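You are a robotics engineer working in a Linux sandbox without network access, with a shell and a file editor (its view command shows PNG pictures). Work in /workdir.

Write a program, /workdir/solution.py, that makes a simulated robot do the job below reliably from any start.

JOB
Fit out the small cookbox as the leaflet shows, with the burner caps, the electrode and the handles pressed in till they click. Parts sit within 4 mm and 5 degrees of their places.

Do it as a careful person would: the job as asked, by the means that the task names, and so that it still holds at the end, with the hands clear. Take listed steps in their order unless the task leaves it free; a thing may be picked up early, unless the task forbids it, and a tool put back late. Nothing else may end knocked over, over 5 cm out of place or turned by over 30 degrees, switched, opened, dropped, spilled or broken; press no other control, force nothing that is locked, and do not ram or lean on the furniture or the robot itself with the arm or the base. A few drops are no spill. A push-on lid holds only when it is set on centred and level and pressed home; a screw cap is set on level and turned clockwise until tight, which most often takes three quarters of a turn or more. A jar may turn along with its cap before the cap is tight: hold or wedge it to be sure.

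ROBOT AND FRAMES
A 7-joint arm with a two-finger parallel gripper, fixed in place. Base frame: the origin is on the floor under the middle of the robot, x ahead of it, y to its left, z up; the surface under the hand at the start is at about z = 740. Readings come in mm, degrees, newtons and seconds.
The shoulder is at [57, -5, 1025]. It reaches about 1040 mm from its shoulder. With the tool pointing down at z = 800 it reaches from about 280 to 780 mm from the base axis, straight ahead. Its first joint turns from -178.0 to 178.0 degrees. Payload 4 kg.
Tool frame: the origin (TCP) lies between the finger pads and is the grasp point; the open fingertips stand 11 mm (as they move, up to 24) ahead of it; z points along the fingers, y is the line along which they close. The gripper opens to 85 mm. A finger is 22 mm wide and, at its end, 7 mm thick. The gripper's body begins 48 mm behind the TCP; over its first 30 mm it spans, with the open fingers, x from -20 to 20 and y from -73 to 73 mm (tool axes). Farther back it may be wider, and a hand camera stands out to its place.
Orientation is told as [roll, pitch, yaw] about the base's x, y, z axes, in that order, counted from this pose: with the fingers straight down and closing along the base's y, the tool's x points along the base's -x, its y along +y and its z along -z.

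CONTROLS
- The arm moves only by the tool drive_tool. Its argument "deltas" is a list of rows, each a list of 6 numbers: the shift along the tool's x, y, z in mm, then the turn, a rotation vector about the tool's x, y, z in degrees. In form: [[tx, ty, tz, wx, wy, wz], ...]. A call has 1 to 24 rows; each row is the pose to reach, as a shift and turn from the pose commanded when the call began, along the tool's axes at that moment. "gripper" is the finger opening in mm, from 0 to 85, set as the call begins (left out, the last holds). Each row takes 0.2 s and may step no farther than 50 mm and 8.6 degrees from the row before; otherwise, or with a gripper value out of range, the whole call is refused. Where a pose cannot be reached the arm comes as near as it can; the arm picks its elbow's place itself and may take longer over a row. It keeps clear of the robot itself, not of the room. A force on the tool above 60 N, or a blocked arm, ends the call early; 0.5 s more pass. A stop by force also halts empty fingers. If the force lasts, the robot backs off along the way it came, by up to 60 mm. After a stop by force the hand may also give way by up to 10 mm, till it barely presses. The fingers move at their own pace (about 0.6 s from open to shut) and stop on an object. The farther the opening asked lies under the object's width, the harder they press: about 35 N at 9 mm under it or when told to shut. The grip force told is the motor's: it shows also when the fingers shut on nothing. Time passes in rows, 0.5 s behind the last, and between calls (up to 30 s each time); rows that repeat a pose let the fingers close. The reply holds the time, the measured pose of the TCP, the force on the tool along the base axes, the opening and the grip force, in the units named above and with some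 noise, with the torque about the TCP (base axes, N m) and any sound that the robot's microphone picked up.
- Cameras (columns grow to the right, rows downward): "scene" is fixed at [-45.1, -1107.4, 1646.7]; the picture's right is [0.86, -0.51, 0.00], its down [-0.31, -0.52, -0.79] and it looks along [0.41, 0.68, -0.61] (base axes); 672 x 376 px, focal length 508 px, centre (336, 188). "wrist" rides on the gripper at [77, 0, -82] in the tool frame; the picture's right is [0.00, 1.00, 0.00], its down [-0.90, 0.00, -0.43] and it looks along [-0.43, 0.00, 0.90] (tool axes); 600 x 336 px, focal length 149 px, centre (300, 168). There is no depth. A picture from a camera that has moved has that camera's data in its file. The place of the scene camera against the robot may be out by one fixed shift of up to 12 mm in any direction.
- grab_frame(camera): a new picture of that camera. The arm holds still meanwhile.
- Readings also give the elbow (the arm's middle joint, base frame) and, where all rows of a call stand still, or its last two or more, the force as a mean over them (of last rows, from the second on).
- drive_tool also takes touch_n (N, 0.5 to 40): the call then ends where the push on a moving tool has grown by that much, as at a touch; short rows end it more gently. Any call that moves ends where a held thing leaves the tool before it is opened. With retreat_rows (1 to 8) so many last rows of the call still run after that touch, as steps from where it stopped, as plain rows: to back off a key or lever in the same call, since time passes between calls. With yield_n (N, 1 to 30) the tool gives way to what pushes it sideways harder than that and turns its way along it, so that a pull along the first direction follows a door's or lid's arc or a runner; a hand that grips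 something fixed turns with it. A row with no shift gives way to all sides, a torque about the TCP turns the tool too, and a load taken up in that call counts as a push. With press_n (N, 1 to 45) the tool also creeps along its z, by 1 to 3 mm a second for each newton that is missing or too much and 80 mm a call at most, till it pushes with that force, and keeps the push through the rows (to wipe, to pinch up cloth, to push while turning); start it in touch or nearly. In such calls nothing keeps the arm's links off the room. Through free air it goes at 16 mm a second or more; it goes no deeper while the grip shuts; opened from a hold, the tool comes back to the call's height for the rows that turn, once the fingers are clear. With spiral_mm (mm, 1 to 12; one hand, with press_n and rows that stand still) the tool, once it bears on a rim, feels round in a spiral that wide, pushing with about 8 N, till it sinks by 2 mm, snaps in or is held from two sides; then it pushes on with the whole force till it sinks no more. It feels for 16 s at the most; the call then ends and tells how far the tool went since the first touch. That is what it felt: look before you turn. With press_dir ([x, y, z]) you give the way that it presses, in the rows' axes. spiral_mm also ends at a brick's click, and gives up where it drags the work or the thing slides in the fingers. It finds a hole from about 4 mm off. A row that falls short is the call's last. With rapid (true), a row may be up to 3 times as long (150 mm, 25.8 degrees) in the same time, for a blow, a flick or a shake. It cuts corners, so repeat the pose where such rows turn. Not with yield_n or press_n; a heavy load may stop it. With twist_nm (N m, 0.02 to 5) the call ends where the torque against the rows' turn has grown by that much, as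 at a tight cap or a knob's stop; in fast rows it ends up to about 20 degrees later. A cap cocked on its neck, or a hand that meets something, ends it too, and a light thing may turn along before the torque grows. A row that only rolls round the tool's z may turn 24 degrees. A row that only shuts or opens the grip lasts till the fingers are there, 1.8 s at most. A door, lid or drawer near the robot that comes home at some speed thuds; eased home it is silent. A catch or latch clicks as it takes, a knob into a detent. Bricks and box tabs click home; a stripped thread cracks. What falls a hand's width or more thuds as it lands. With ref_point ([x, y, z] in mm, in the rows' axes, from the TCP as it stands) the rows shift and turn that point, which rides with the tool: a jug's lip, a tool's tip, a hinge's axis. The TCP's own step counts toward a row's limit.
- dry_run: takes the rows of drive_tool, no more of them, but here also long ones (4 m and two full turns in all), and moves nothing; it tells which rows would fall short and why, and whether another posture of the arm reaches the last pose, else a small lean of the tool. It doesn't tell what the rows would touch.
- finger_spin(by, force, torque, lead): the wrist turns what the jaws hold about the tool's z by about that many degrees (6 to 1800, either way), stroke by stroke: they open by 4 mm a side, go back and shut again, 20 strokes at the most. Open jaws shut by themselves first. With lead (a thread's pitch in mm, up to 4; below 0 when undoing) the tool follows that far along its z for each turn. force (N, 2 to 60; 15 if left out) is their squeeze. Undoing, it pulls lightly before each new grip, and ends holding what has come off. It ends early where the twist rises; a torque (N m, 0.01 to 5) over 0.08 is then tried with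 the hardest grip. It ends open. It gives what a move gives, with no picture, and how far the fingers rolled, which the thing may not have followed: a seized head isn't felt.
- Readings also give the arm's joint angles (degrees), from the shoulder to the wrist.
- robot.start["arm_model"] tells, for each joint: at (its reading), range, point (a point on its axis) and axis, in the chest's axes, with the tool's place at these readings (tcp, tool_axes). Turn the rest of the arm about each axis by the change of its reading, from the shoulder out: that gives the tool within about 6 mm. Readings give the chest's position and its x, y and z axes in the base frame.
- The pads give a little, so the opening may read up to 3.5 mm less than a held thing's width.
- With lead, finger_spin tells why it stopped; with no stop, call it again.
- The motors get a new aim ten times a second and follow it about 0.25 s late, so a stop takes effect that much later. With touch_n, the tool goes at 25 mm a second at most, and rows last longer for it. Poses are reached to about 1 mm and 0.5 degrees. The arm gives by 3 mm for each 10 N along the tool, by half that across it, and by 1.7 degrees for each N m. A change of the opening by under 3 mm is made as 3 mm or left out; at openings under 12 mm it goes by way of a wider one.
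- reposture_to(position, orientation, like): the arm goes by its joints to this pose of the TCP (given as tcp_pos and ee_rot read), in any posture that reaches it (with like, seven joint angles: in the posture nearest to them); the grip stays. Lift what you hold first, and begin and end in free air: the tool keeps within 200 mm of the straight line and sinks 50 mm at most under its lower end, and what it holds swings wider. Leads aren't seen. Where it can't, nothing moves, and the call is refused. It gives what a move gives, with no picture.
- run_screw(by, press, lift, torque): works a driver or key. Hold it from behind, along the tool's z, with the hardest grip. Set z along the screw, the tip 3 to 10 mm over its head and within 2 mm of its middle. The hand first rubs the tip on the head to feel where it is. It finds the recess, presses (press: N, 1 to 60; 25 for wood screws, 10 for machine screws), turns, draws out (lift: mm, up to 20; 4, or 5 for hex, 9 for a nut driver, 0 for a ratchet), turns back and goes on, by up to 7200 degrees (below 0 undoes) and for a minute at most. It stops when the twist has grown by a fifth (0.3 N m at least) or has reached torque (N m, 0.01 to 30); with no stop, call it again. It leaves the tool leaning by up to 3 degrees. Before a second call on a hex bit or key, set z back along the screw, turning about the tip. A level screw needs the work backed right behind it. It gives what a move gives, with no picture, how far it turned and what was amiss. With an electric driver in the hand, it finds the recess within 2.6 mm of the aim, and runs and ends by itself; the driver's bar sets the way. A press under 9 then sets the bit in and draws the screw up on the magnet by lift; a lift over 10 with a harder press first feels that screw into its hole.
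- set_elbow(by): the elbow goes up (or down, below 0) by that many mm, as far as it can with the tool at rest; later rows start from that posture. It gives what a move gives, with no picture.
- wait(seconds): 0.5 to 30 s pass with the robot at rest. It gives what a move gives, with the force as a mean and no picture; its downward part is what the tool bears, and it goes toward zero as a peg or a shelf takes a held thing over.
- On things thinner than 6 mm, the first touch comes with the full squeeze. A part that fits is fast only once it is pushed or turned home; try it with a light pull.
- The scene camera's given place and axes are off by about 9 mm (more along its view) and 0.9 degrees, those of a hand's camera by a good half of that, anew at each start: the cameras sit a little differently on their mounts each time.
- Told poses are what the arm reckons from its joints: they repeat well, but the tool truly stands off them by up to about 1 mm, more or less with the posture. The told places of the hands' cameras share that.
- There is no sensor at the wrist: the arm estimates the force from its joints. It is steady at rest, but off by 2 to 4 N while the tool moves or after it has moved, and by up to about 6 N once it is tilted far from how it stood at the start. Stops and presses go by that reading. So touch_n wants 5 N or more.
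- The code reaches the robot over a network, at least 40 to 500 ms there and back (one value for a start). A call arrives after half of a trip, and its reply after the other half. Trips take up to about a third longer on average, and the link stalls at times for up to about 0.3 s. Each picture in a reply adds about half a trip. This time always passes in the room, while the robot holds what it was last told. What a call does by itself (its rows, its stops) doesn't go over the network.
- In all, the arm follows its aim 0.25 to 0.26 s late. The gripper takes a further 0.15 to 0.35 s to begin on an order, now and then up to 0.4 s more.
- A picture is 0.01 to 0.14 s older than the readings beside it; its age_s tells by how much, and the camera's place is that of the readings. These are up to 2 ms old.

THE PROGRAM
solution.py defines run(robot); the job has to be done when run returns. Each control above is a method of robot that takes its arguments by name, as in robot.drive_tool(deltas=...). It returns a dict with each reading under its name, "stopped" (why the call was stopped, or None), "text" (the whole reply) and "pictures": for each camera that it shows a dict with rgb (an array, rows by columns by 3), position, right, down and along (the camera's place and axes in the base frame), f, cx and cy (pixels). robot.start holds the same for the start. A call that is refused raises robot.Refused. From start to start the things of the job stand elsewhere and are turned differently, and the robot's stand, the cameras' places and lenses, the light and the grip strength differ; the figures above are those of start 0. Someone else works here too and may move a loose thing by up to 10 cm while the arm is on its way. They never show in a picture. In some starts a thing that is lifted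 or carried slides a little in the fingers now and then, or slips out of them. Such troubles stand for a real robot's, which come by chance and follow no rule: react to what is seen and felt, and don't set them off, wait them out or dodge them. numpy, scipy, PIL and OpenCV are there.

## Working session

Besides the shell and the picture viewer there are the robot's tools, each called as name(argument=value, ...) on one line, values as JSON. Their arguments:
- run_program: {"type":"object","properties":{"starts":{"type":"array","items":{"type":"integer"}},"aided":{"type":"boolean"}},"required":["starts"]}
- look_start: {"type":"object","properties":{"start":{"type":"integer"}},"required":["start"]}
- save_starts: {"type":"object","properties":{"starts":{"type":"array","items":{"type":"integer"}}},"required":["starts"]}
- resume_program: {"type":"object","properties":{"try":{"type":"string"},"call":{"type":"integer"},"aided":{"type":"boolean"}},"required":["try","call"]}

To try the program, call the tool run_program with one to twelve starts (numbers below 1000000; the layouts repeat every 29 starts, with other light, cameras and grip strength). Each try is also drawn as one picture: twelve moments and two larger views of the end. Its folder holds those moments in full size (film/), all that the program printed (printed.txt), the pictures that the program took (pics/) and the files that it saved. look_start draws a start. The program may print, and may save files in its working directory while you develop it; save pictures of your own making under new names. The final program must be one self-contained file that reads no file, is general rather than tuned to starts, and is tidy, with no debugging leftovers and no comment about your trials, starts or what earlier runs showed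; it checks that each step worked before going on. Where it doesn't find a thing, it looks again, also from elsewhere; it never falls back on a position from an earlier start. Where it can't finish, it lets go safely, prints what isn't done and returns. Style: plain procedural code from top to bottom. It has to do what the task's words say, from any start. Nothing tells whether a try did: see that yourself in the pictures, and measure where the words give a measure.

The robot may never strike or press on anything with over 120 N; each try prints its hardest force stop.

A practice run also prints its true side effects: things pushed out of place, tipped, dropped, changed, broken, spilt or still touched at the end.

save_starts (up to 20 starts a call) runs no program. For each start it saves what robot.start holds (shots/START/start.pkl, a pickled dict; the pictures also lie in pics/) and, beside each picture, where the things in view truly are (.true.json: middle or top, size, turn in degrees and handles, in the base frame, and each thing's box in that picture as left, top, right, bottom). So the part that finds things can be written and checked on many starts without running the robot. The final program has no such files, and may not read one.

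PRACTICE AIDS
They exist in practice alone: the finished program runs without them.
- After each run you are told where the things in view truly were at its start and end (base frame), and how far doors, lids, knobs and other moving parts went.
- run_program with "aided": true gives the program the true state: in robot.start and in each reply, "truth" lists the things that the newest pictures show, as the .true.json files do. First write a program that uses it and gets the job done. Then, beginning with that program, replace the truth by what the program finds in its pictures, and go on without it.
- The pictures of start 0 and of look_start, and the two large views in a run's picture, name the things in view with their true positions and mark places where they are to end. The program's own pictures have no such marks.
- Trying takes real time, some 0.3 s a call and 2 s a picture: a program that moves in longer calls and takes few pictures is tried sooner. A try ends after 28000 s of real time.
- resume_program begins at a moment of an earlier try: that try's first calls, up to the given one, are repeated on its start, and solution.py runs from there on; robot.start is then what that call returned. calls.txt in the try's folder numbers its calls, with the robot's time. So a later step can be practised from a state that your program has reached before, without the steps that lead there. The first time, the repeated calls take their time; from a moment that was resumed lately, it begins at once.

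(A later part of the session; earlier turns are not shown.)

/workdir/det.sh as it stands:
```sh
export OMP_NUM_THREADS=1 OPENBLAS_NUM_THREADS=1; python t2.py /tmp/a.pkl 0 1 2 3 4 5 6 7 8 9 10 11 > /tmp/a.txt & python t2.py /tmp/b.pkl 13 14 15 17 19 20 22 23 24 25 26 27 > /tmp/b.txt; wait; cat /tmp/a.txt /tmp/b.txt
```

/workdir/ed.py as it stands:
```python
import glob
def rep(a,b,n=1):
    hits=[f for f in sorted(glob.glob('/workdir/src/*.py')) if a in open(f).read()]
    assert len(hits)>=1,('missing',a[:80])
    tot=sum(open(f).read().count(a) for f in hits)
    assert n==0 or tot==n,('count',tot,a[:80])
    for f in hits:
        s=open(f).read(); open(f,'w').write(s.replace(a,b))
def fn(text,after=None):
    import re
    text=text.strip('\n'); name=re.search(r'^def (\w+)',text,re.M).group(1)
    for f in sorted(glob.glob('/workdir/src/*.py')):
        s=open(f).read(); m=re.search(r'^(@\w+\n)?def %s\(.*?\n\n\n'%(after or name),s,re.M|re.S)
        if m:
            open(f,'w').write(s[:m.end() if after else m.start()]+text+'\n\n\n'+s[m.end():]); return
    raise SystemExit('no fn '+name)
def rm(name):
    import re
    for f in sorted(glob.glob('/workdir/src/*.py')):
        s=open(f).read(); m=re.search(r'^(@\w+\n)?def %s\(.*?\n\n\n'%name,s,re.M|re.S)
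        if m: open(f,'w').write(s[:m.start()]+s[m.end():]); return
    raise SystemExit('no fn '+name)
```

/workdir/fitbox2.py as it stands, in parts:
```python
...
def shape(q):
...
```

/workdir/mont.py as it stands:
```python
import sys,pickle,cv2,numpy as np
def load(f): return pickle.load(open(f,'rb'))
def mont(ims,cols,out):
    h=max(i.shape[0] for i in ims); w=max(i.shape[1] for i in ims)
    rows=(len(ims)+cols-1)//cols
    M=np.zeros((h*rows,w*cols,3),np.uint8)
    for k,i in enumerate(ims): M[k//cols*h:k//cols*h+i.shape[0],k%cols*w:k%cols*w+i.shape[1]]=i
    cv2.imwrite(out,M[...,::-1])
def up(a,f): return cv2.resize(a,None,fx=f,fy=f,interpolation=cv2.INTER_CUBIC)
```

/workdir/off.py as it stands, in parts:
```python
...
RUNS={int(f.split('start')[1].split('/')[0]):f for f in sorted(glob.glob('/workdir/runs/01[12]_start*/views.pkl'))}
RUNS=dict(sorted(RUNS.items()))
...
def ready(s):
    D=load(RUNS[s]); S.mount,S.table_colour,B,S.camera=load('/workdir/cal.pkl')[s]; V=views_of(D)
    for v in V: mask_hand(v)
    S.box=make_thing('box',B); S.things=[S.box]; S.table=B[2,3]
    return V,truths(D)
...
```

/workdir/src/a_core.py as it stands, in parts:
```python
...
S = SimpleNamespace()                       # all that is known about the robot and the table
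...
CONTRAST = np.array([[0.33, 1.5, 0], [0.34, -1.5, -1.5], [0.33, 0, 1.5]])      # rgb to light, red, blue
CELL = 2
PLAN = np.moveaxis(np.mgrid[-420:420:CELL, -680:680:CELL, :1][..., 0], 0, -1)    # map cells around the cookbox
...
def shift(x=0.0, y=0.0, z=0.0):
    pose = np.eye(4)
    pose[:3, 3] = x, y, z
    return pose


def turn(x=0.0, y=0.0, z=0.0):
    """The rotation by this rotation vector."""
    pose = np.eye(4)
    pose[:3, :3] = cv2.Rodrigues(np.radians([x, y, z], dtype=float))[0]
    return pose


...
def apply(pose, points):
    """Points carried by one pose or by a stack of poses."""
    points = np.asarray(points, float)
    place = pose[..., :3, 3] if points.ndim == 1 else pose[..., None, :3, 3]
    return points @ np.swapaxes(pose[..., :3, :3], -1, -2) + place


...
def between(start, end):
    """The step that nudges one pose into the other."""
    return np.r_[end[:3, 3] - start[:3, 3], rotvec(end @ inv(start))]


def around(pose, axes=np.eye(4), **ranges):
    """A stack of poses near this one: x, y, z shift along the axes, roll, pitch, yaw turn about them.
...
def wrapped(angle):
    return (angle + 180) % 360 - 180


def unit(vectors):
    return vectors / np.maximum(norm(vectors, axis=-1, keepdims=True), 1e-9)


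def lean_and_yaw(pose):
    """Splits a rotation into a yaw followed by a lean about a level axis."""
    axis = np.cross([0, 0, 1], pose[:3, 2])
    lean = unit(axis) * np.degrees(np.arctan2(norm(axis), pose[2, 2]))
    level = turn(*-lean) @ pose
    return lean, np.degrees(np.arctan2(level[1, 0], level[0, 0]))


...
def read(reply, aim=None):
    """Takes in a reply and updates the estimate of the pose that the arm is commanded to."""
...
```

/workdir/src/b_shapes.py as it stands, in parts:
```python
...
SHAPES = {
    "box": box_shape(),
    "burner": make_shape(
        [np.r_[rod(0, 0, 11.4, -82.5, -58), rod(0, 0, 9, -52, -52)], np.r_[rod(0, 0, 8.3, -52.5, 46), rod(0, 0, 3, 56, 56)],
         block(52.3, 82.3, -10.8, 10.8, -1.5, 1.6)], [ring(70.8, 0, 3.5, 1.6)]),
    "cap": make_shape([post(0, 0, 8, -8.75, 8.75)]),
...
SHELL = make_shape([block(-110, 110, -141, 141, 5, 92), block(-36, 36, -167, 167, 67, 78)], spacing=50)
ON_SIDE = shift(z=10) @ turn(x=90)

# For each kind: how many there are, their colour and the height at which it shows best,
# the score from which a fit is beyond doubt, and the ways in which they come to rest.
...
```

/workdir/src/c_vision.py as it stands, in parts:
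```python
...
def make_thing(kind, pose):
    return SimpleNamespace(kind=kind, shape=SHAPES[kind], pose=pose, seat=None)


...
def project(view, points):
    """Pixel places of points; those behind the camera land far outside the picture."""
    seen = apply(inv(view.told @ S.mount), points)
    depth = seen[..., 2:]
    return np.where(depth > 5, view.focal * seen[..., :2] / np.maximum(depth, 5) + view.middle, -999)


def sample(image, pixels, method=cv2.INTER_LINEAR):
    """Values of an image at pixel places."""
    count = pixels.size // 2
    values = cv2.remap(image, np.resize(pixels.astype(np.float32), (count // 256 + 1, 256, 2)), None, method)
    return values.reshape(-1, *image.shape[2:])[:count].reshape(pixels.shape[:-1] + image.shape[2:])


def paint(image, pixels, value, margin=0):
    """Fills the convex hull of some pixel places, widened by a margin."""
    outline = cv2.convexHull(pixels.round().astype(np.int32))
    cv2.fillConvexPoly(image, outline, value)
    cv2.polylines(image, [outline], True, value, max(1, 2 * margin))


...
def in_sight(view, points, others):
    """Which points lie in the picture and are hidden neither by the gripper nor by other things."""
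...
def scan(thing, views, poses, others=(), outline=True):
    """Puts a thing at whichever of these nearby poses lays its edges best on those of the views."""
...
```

View /workdir/v/a.png

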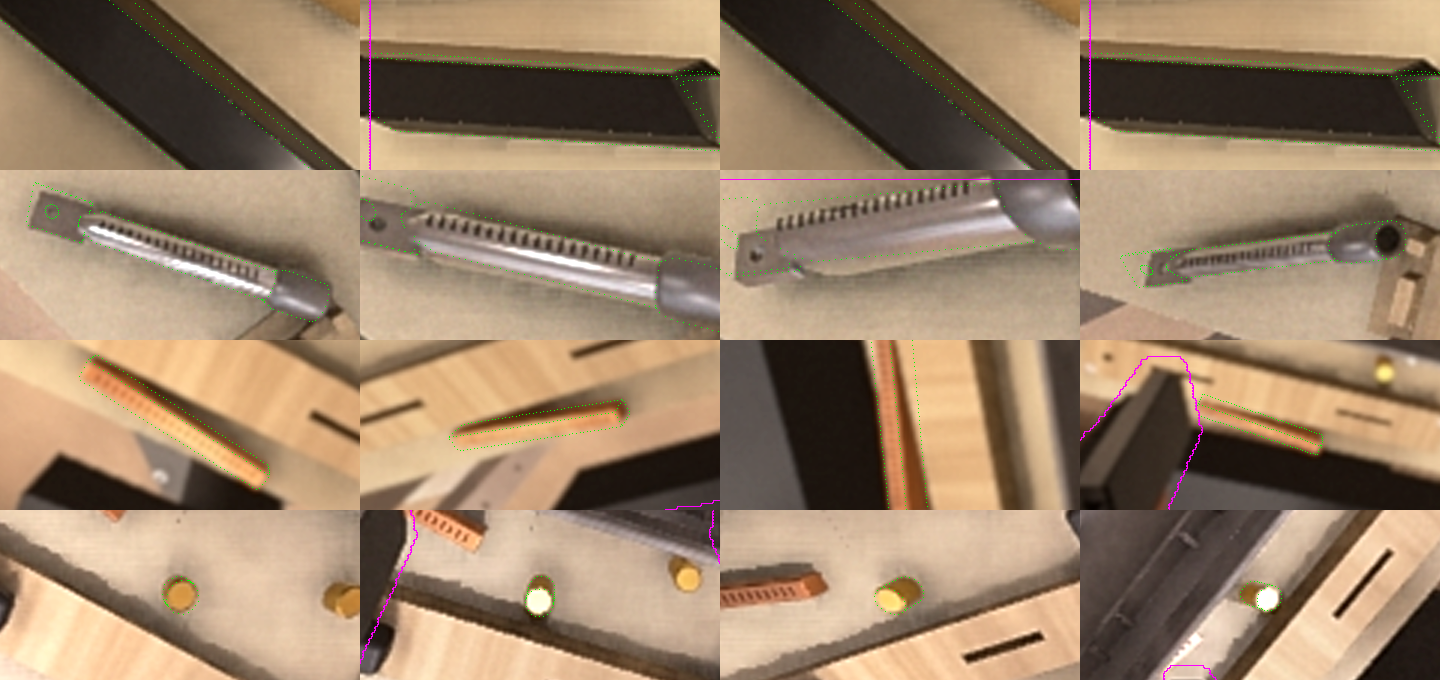

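```bash
cd /workdir && cat > src/e_parts.py <<'E'
# ---------------------------------------------------------------- finding things

def tints(rgb):
    """How much colours look like each material (0: not, 1: fully), judged against the table's colour."""
    red, light, blue = np.moveaxis(np.log((np.maximum(rgb, 0) + 8) / (S.table_colour + 8)), -1, 0)
    red, blue = red - light, blue - light
    shares = {"black": (-light - 0.35) / 0.55,
              "grey": np.minimum((blue - 0.02) / 0.06, (-light - 0.2) / 0.25),
              "steel": np.minimum((blue - 0.02) / 0.06, (light + 1.1) / 0.3),
              "white": np.minimum(blue / 0.09, (light + 0.6) / 0.3),
              "copper": (red + 0.3 * np.minimum(blue, 0) - 0.07) / 0.12,
              "brass": (-blue - red - 0.1) / 0.2,
              "wood": np.minimum((red - 0.3 * blue) / 0.08, (0.7 - red + blue) / 0.1),
              "paper": np.maximum(blue - 0.02, -blue - 0.14) / 0.07}
    shares["glossy"] = np.maximum(shares["black"], np.minimum(shares["steel"], 0.8))
    return {name: np.clip(share, -0.4, 1.4).astype(np.float32) for name, share in shares.items()}


def disc(radius):
    return cv2.getStructuringElement(cv2.MORPH_ELLIPSE, (2 * radius + 1, 2 * radius + 1))


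def on_plan(pose, points):
    """Column and row of points on the map of the table."""
    return (apply(inv(S.frame) @ pose, points) - PLAN[0, 0])[..., 1::-1] / CELL


def shell():
    """The cookbox as a plain solid, which is all that matters for things outside it."""
    return SimpleNamespace(shape=SHELL, pose=S.box.pose)


def in_box(pose):
    return (abs((inv(S.box.pose) @ pose)[:2, 3]) < (105, 136)).all()


def neighbours(thing):
    """The things that may hide this one."""
    near = [other for other in S.things if other is not thing
            and norm(other.pose[:3, 3] - thing.pose[:3, 3]) < other.shape.radius + thing.shape.radius + 30]
    return near + [S.box if in_box(thing.pose) else shell()]


def overhead(views, height):
    """The map of the table at some height, as each cell's three best views show it, and where it is seen."""
    points = apply(S.frame, PLAN + [0, 0, height])
    coarse = points[1::2, 1::2].reshape(-1, 3)
    weights = np.zeros((len(views) + 2, len(coarse)))
    for view, weight in zip(views, weights):
        ways = view.told[:3, 3] - coarse
        weight += ways[:, 2] / (ways * ways).sum(1)
        weight[weight < 1 / 700] = 0
        weight[weight > 0] *= in_sight(view, coarse[weight > 0], [shell()])
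    order = np.argsort(-weights, axis=0)[:3]
    weights = np.take_along_axis(weights, order, 0)
    order = np.where(weights[0] > 0, np.where(weights > 0.45 * weights[0], order, order[0]), -1)
    order = order.reshape(3, len(points) // 2, -1).repeat(2, 1).repeat(2, 2)
    colours = np.full((3, *points.shape), S.table_colour, np.float32)
    for k, view in enumerate(views):
        cells = np.nonzero(order == k)
        colours[cells] = sample(view.rgb, project(view, points[cells[1:]]))
    return colours, order[0] >= 0


def map_table(views):
    """Notes where the table top extends, and where tall things stand on it behind the cookbox."""
    colours = cv2.blur(overhead(views, 0)[0].mean(0), (3, 3))
    x, y = PLAN[..., 0], PLAN[..., 1]
    along_x, along_y = (norm(step, axis=2) for step in np.gradient(np.log(colours + 8) @ CONTRAST, axis=(0, 1)))
    front = x[(np.percentile(along_x, 35, axis=1) * (x[:, 0] < -130) * (x[:, 0] > -400)).argmax(), 0]
    ends = np.percentile(along_y[(x[:, 0] > front) & (x[:, 0] < 100)], 20, axis=0)
    right, left = (y[0, (ends * (side * y[0] > 450)).argmax()] for side in (-1, 1))
    S.top = np.uint8((x > front) & (y > right) & (y < left))
    tall = cv2.morphologyEx(np.uint8((tints(colours)["paper"] > 0.5) & (x > 120)), cv2.MORPH_CLOSE, disc(2))
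    tall = cv2.dilate(cv2.morphologyEx(tall & S.top, cv2.MORPH_OPEN, np.ones((33, 33))), np.ones((3, 13)))
    depth = CELL * np.cumsum(np.maximum.accumulate(tall), axis=0)
    S.tall = np.where((y < right - 40) | (y > left + 40), 900, np.minimum(3 * depth, 270))


def best_matches(tint, free, room, shape, rest, count):
    """Spots in some room on the table where the top view of a shape covers a tint and has none around it."""
    size = int(shape.radius / CELL) + 6
    layers = np.float32([tint * free, free])
    best, best_yaw = np.zeros(tint.shape), np.zeros(tint.shape)
    for yaw in np.linspace(0, 180, int(shape.radius / 6) * 2 if shape.radius > 30 else 1, endpoint=False):
        inside = np.zeros((2 * size + 1, 2 * size + 1), np.float32)
        for solid in shape.solids:
            paint(inside, apply(turn(z=yaw) @ rest, solid)[:, 1::-1] / CELL + size, 1)
        rim = cv2.dilate(inside, disc(4)) - inside
        (fill, shown), (spill, beside) = ([cv2.filter2D(layer, -1, part / part.sum()) for layer in layers]
                                          for part in (inside, rim))
        score = (fill - shown * spill / (beside + 0.01)) * np.minimum(1.5 * beside, 1) * room
        best_yaw[score > best], best = yaw, np.maximum(score, best)
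    spots = []
    while len(spots) < count and best.max() > 0.2:
        cell = np.unravel_index(best.argmax(), best.shape)
        spots.append(S.frame @ shift(*PLAN[cell]) @ turn(z=best_yaw[cell]))
        paint(best, on_plan(spots[-1] @ rest, shape.corners), 0, 3)
    return spots


def view_worth(thing, view):
    """The share of a thing that a view shows, over its distance in dm."""
    skin = apply(thing.pose, thing.shape.skin[::len(thing.shape.skin) // 60 + 1])
    others = [other for other in neighbours(thing) if other.shape.radius > 150]
    return (100 * in_sight(view, skin, others) / norm(skin - view.told[:3, 3], axis=1)).mean()


def best_views(thing, views, least=0.11):
    worth = np.array([view_worth(thing, view) for view in views])
    return [views[k] for k in np.argsort(-worth)[:4] if worth[k] > least]


def colour_share(thing, views):
    """How well the colour of its kind fills a thing's outline."""
    colour, others = KINDS[thing.kind].colour, neighbours(thing)
    core = np.concatenate([solid.mean(0) + share * (solid - solid.mean(0))
                           for solid in thing.shape.solids for share in (0.2, 0.45, 0.7)])
    core, shares = apply(thing.pose, core), [0]
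    for view in views:
        shares += list(tints(sample(view.rgb, project(view, core[in_sight(view, core, others)])))[colour])
    return np.clip(shares, 0, 1).mean()


def refit(thing, views, rise=None, tilt=0.05):
    """Fits a thing that lies about right, and scores how well the views bear it out."""
    spread = (5, 5, rise or KINDS[thing.kind].rise, tilt, tilt, 5)
    support = fit(thing, views, spread, (3, 2, 1.5), neighbours(thing))
    thing.score = support * colour_share(thing, views) / KINDS[thing.kind].sure * (1 if thing.pose[2, 2] > 0.5 else 0.88)
    return thing


def settle(kind, spot, views):
    """The thing near this spot on the table, in whichever of its rests the views bear out best."""
    rise, swivel = KINDS[kind].rise, min(20, 350 / SHAPES[kind].radius)
    ranges = dict(x=(15, 3), y=(9, 3), z=(rise, 4.5), yaw=(swivel, swivel / 2))
    if "rack" in kind:
        ranges = dict(x=(36, 3), y=(30, 3))
        spot = spot @ turn(z=-wrapped(4 * lean_and_yaw(inv(S.frame) @ spot)[1]) / 4)
    tries = [make_thing(kind, spot @ shift(z=rise) @ rest) for rest in KINDS[kind].rests]
    views = best_views(tries[0], views)
    for thing in tries:
        scan(thing, views, around(thing.pose, spot, **ranges), neighbours(thing), outline="rack" not in kind)
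    return max((refit(thing, views) for thing in tries), key=lambda thing: thing.score)


def update_things(views):
    """Checks the loose things that the views show well, and looks in them for those that are missing."""
    maps = cache(lambda height: overhead(views, height))
    for kind, facts in KINDS.items():
        found = [thing for thing in S.things if thing.kind == kind and not thing.seat and best_views(thing, views, 0.3)]
        S.things = [thing for thing in S.things if not any(thing is other for other in found)]
        found = [refit(thing, best_views(thing, views)) for thing in found]
        count = facts.count - sum(thing.kind == kind for thing in S.things)
        if sum(thing.score > 1 for thing in found) < count:
            colours, seen = maps(facts.height)
            free = np.uint8(seen)
            for thing in S.things:
                if thing.score > 0.7 and ("rack" not in thing.kind or "rack" in kind):
                    paint(free, on_plan(thing.pose, thing.shape.corners), 0, 0 if "rack" in kind else 2)
            room = S.top & cv2.erode(np.uint8(S.tall == 0), disc(3 + facts.height // 2))
            for place in S.mistaken.get(kind, ()):
                paint(room, on_plan(place, SHAPES[kind].corners), 0, 4)
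            tint = np.average(np.sort(tints(colours)[facts.colour], axis=0), 0, (2, 2, 1))
            for spot in best_matches(tint, free, room, SHAPES[kind], facts.rests[0], count + min(len(views), 7)):
                if sum(thing.score > 1 for thing in distinct(found)) < count:
                    found.append(settle(kind, spot, views))
        S.things += [thing for thing in distinct(found)[:count] if thing.score > 0.35]


def distinct(things):
    """These things, the best first, without those that take up the room of a better one."""
    kept = []
    for thing in sorted(things, key=lambda thing: -thing.score):
        points = apply(thing.pose, 0.7 * thing.shape.skin[::5])
        inside = np.zeros(len(points), bool)
        for other in kept + [other for other in S.things if other.score > 0.7 and "rack" not in other.kind + thing.kind]:
            inside |= (abs(apply(inv(other.pose), points)) < other.shape.corners.max(0) + [1, 1, 10]).all(1)
        if inside.mean() < 0.3:
            kept.append(thing)
    return kept


def slot_roll(thing, views):
    """By how much a burner or the tube is rolled further than its pose has it, going by its row of slots."""
    rolls, along = np.arange(-180, 180, 5), np.arange(-42, 42, 0.75)
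    normals = np.c_[0 * rolls, -np.sin(np.radians(rolls)), np.cos(np.radians(rolls))]
    points = apply(thing.pose, (9 if thing.kind == "burner" else 7) * normals[:, None] + np.outer(along, [1, 0, 0]))
    waves = np.exp(2j * np.pi * np.outer(along, 1 / np.arange(4.4, 6.6, 0.1)))
    ripple, total = np.zeros(len(rolls)), np.full(len(rolls), 8.0)
    for view in views:
        facing = (unit(view.told[:3, 3] - points) * (normals @ thing.pose[:3, :3].T)[:, None]).sum(2)
        weights = np.maximum(facing - 0.2, 0) * in_sight(view, points.reshape(-1, 3), neighbours(thing)).reshape(facing.shape)
        light = np.log(sample(view.rgb, project(view, points)).mean(2) + 8)
        ripple += abs((weights * (light - cv2.blur(light, (9, 1)))) @ waves).max(1)
        total += weights.sum(1)
    ripple /= total
    peak = np.maximum(ripple - 0.5 * ripple.max(), 0) @ np.exp(1j * np.radians(rolls))
    return np.angle(peak, deg=True), ripple.max()


def study(part, views):
    """Refines the pose of a part from close views: its tilt, and which way its slots face."""
    tilted = make_thing(part.kind, part.pose)
    if part.shape.radius > 30:
        level = turn(z=np.degrees(np.arctan2(part.pose[1, 0], part.pose[0, 0])))
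        scan(tilted, views, around(part.pose, level, x=(6, 3), y=(3, 1.5), z=(6, 2), pitch=(12, 3)), neighbours(part))
    S.things = [thing for thing in S.things if thing is not part]
    refit(tilted, views, 3, 6)
    tilt = norm(between(part.pose, tilted.pose)[3:5])
    if tilted.score > 1.08 * refit(part, views).score and tilt > 200 / part.shape.radius:
        part.pose, part.score = tilted.pose, tilted.score
    if part.kind == "burner":
        for _ in range(2):
            roll, ripple = slot_roll(part, views)
            part.pose = part.pose @ turn(x=roll if ripple > 0.008 else 180 * (part.pose[2, 2] > 0))
            refit(part, views, 2, 2)
    if part.kind == "tube":
        roll, ripple = slot_roll(part, views)
        part.pose = part.pose @ turn(x=90 * round(roll / 90) if ripple > 0.008 else 180 * (part.pose[2, 2] > 0))
    S.things.append(part)


E
python - <<'E'
from ed import *
s=open('src/b_shapes.py').read()
s=s[:s.index('# For each kind')]+'''# For each kind: how many there are, their colour and the height at which it shows best, how far off
# their height may be, the fit that is beyond doubt, and the ways in which they come to rest.
KINDS = {kind: SimpleNamespace(count=count, colour=colour, height=height, rise=rise, sure=sure, rests=rests)
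         for kind, count, colour, height, rise, sure, rests in (
    ("grate", 2, "black", 6, 0.02, 0.36, [shift(z=5)]),
    ("tent", 3, "glossy", 6, 0.02, 0.4, [shift(z=12.4), shift(z=9) @ turn(x=135), shift(z=9) @ turn(x=-135)]),
    ("burner", 2, "steel", 15, 4.5, 0.33, [shift(z=10.5) @ turn(z=yaw) @ turn(y=0.8) for yaw in (0, 180)]),
    ("handle", 2, "black", 15, 4.5, 0.48, [shift(z=17), ON_SIDE, turn(z=180) @ ON_SIDE, shift(z=17) @ turn(x=180)]),
    ("handle rack", 1, "wood", 15, 0.02, 0.3, [turn(z=yaw) for yaw in (0, 180)]),
    ("burner rack", 1, "wood", 6, 0.02, 0.27, [turn(z=yaw) for yaw in range(0, 360, 90)]),
    ("tube", 1, "copper", 6, 4.5, 0.35, [shift(z=7)]),
    ("cap", 2, "brass", 6, 4.5, 0.35,
     [shift(z=8.75)] + [shift(z=-2) @ turn(z=yaw) @ ON_SIDE for yaw in range(0, 180, 45)]),
    ("electrode", 1, "white", 30, 4.5, 0.26,
     [shift(z=20)] + [shift(z=-3) @ turn(z=yaw) @ ON_SIDE for yaw in range(0, 360, 45)]))}

# The steps of the leaflet: each kind's places in the cookbox, and the turn after which a part is the same again.
LEAFLET = {"burner": ([shift(-2.3, y, 37.5) for y in (72, -72)], 360),
           "cap": ([shift(68.5, y, 48) for y in (72, -72)], 30),
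           "tube": ([shift(19.9, 0, 37) @ turn(z=90)], 180),
           "electrode": ([shift(-42.1, 0, 37)], 30),
           "tent": ([shift(0, y, 65.5) for y in (0, 72, -72)], 180),
           "grate": ([shift(0, y, 86.5) for y in (67.5, -67.5)], 180),
           "handle": ([shift(0, y, 83) for y in (155.2, -155.2)], 180)}


'''
open('src/b_shapes.py','w').write(s)
rep('pose=pose, seat=None)','pose=pose, seat=None, score=0)')
E
cat > t2.py <<'E'
from off import *
R={}
for s in ([int(a) for a in sys.argv[2:]] or RUNS):
    V,T=ready(s); S.things=[]; S.frame=S.box.pose; S.mistaken={}; t0=time.time()
    map_table(V[3:]); update_things(V[3:]); out=[]; t1=time.time()-t0
    for k in KINDS:
        o=[]
        for th in [t for t in S.things if t.kind==k]:
            c=[t for t in T if t['kind']==k]; x=''
            if c:
                vs=best_views(th,V[3:]); study(th,vs)
                t=min(c,key=lambda t:norm(t['centre']-th.pose[:3,3])); e=norm(t['centre']-th.pose[:3,3]); a=np.degrees(np.arccos(np.clip(th.pose[2,2],-1,1)))-t.get('tilt',0)
                if k in('burner','tube'): x='~%d'%(1000*slot_roll(th,vs)[1])
            else: e=norm((inv(S.frame)@th.pose)[:2,3]-((-223,0) if k[0]=='h' else (-193.3,326))); a=0
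            o.append(('%.1f'%(th.score)+x+('' if e<3 and abs(a)<4 else '[%.0f,%.0f]'%(e,a)) if e<25 else 'x%.1f'%(th.score)))
        out.append(k[:2]+('R' if 'rack' in k else '')+' '+','.join(o))
    print(s,'|'.join(out),'%.0fs'%t1,flush=True); R[s]=([(t.kind,t.pose) for t in S.things],S.top,S.tall.astype(np.int16))
pickle.dump(R,open(sys.argv[1],'wb'))
E
bash det.sh
```

```text
0 gr 1.5,1.4|te 1.7[4,4],1.4,1.1|bu 1.4~69[2,8],1.2~85[2,6]|ha 1.5,1.2|haR 1.2|buR 1.5|tu 1.8~84|ca 1.9,1.8|el 0.8 21s
1 gr 1.5,1.5|te 1.6,1.5,1.4[1,5]|bu 1.4~34,1.2~54|ha 1.4[3,10],1.0|haR 1.5|buR 1.3|tu 1.9~26|ca 1.7[3,0],1.7|el 0.9 22s
2 gr 1.8,1.7|te 1.6,1.8,1.2|bu 1.5~86[2,5],1.4~59|ha 1.4,1.4|haR 2.2|buR 1.3|tu 1.9~61|ca 2.2,2.1|el 1.0 22s
3 gr 2.0,1.8|te 1.5,1.5,1.3[4,5]|bu 1.4~156[2,5],1.2~31|ha 1.4,1.2|haR 1.2|buR 1.8|tu 1.9~110|ca 2.2,1.9|el 1.4 19s
4 gr 1.0,0.8|te 1.9[3,3],1.4,1.0[1,5]|bu 1.5~28[2,4],1.2~13|ha 1.2,1.2|haR 1.4|buR 1.0|tu 0.9~3[1,180]|ca 1.6,1.4|el 0.5 26s
5 gr 1.5,1.4|te 1.3,1.4[1,6],1.4|bu 1.6~35,1.2~56[2,7]|ha 1.5[2,8],1.0|haR 1.5|buR 1.2|tu 1.9~32|ca 1.9,1.8|el  22s
6 gr 2.0,1.6|te 1.4,1.3,1.5|bu 1.5~92[2,5],1.2~129[2,4]|ha 1.4,1.4|haR 1.7|buR 1.6|tu 1.9~88[1,7]|ca 1.8,1.7|el 0.9 23s
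7 gr 1.5,1.4|te 1.4,1.3,1.3[3,5]|bu 1.5~40,1.2~70|ha 1.5,1.2[3,7]|haR 1.7|buR 1.5|tu 0.9~19[3,5]|ca 2.0[4,0],1.9|el 1.0 18s
8 gr 1.8,1.7|te 1.6,1.5,1.1|bu 1.5~84,1.3~119[1,5]|ha 1.2,1.1|haR 1.7|buR 1.8|tu 2.1~93[1,4]|ca 2.2,2.2|el 1.2 17s
9 gr 1.8,1.6|te 1.6,1.6,1.2|bu 1.5~100,1.1~119[1,6]|ha 1.6,1.2|haR x1.0|buR 1.6|tu 1.9~115|ca 2.2,2.1|el 0.8 24s
10 gr 1.8,1.7|te 1.6,1.9,1.3|bu 1.7~114,1.4~133[1,6]|ha 1.4,1.6|haR 2.1|buR 1.6|tu 1.0~55|ca 2.1,2.1|el 1.0 18s
11 gr 1.7,1.6|te 1.4,1.3,1.4[6,7]|bu 1.6~56,1.4~82[1,4]|ha 1.3,1.1|haR 2.0|buR 1.5|tu 2.1~55|ca 1.9,1.9|el 0.6 20s
13 gr 1.7,1.5|te 1.5,1.7,1.3|bu 1.5~49,1.2~69[2,5]|ha 1.4[2,8],1.0[2,-8]|haR 1.6|buR 1.5|tu 1.9~47|ca 2.0,1.6|el  22s
14 gr 1.3,1.3|te 1.7,1.5,0.9|bu 1.3~36,1.5~51|ha 1.2,1.3[2,7]|haR 1.9|buR 1.2|tu 1.7~38|ca 1.8,1.9|el 1.1 21s
15 gr 1.9,1.7|te 1.6,1.6[2,4],1.4|bu 1.8~85,1.3~159|ha 1.6,1.5|haR 1.9|buR 1.5|tu 2.4~121|ca 1.9,1.5|el 1.3 20s
17 gr 1.7,1.6|te 1.6,1.8,1.2|bu 1.8~47,1.5~62[2,4]|ha 1.3,1.4|haR 1.4|buR 1.3|tu 2.0~43|ca 1.9,1.9|el 0.9 22s
19 gr 1.6,1.5|te 1.8,1.5,1.1|bu 1.5~85[1,7],1.6~67[1,5]|ha 1.7[2,9],1.1|haR 2.0|buR 1.5|tu 1.9~59|ca 2.0,1.9|el 1.2 19s
20 gr 1.7,1.6|te 1.5,1.3,1.1[5,0]|bu 1.7~59[1,4],1.3~81[1,6]|ha 1.5,1.4|haR 1.7|buR 1.5|tu 2.0~55[1,5]|ca 2.0,2.0|el 0.9 25s
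22 gr 1.8,1.7|te 1.7,1.8[3,8],1.6[1,6]|bu 1.8~90[2,5],1.7~87|ha 1.6,1.3|haR 1.9|buR 1.5|tu 2.4~49[1,4]|ca 2.3,2.0|el 1.5 17s
23 gr 1.5,1.3|te 1.5,1.2,1.2[6,3]|bu 1.6~47[0,4],1.5~69[1,8]|ha 1.2,0.9|haR 1.7|buR 1.3|tu 2.1~37|ca 2.0,1.7|el 0.8 25s
24 gr 1.7,1.6|te 1.5,1.7,1.2|bu 1.8~45,1.5~70[2,4]|ha 1.2,1.3[3,15]|haR x0.8|buR 1.5|tu 2.0~49|ca 2.0,2.0|el 1.1 18s
25 gr 1.4,1.5|te 1.4,1.6,1.1|bu 1.7~45,1.5~69[1,-4]|ha 1.5[1,7],1.5[3,9]|haR 1.7|buR 1.6|tu 2.1~51|ca 2.0,1.9|el 1.3 16s
26 gr 1.9,1.7|te 1.7,1.5,0.9[15,148]|bu 1.4~75,1.4~85[1,4]|ha 1.6,1.4[0,4]|haR 1.2|buR 1.0[9,0]|tu 2.1~62|ca 2.1,1.8|el 1.2 20s
27 gr 1.5,1.5|te 1.7,1.7,1.3[7,5]|bu 1.4~63,1.3~62[2,9]|ha 1.3,1.6[2,5]|haR 1.7|buR 1.4|tu 2.0~60|ca 1.9,1.1|el 1.0 19s
```

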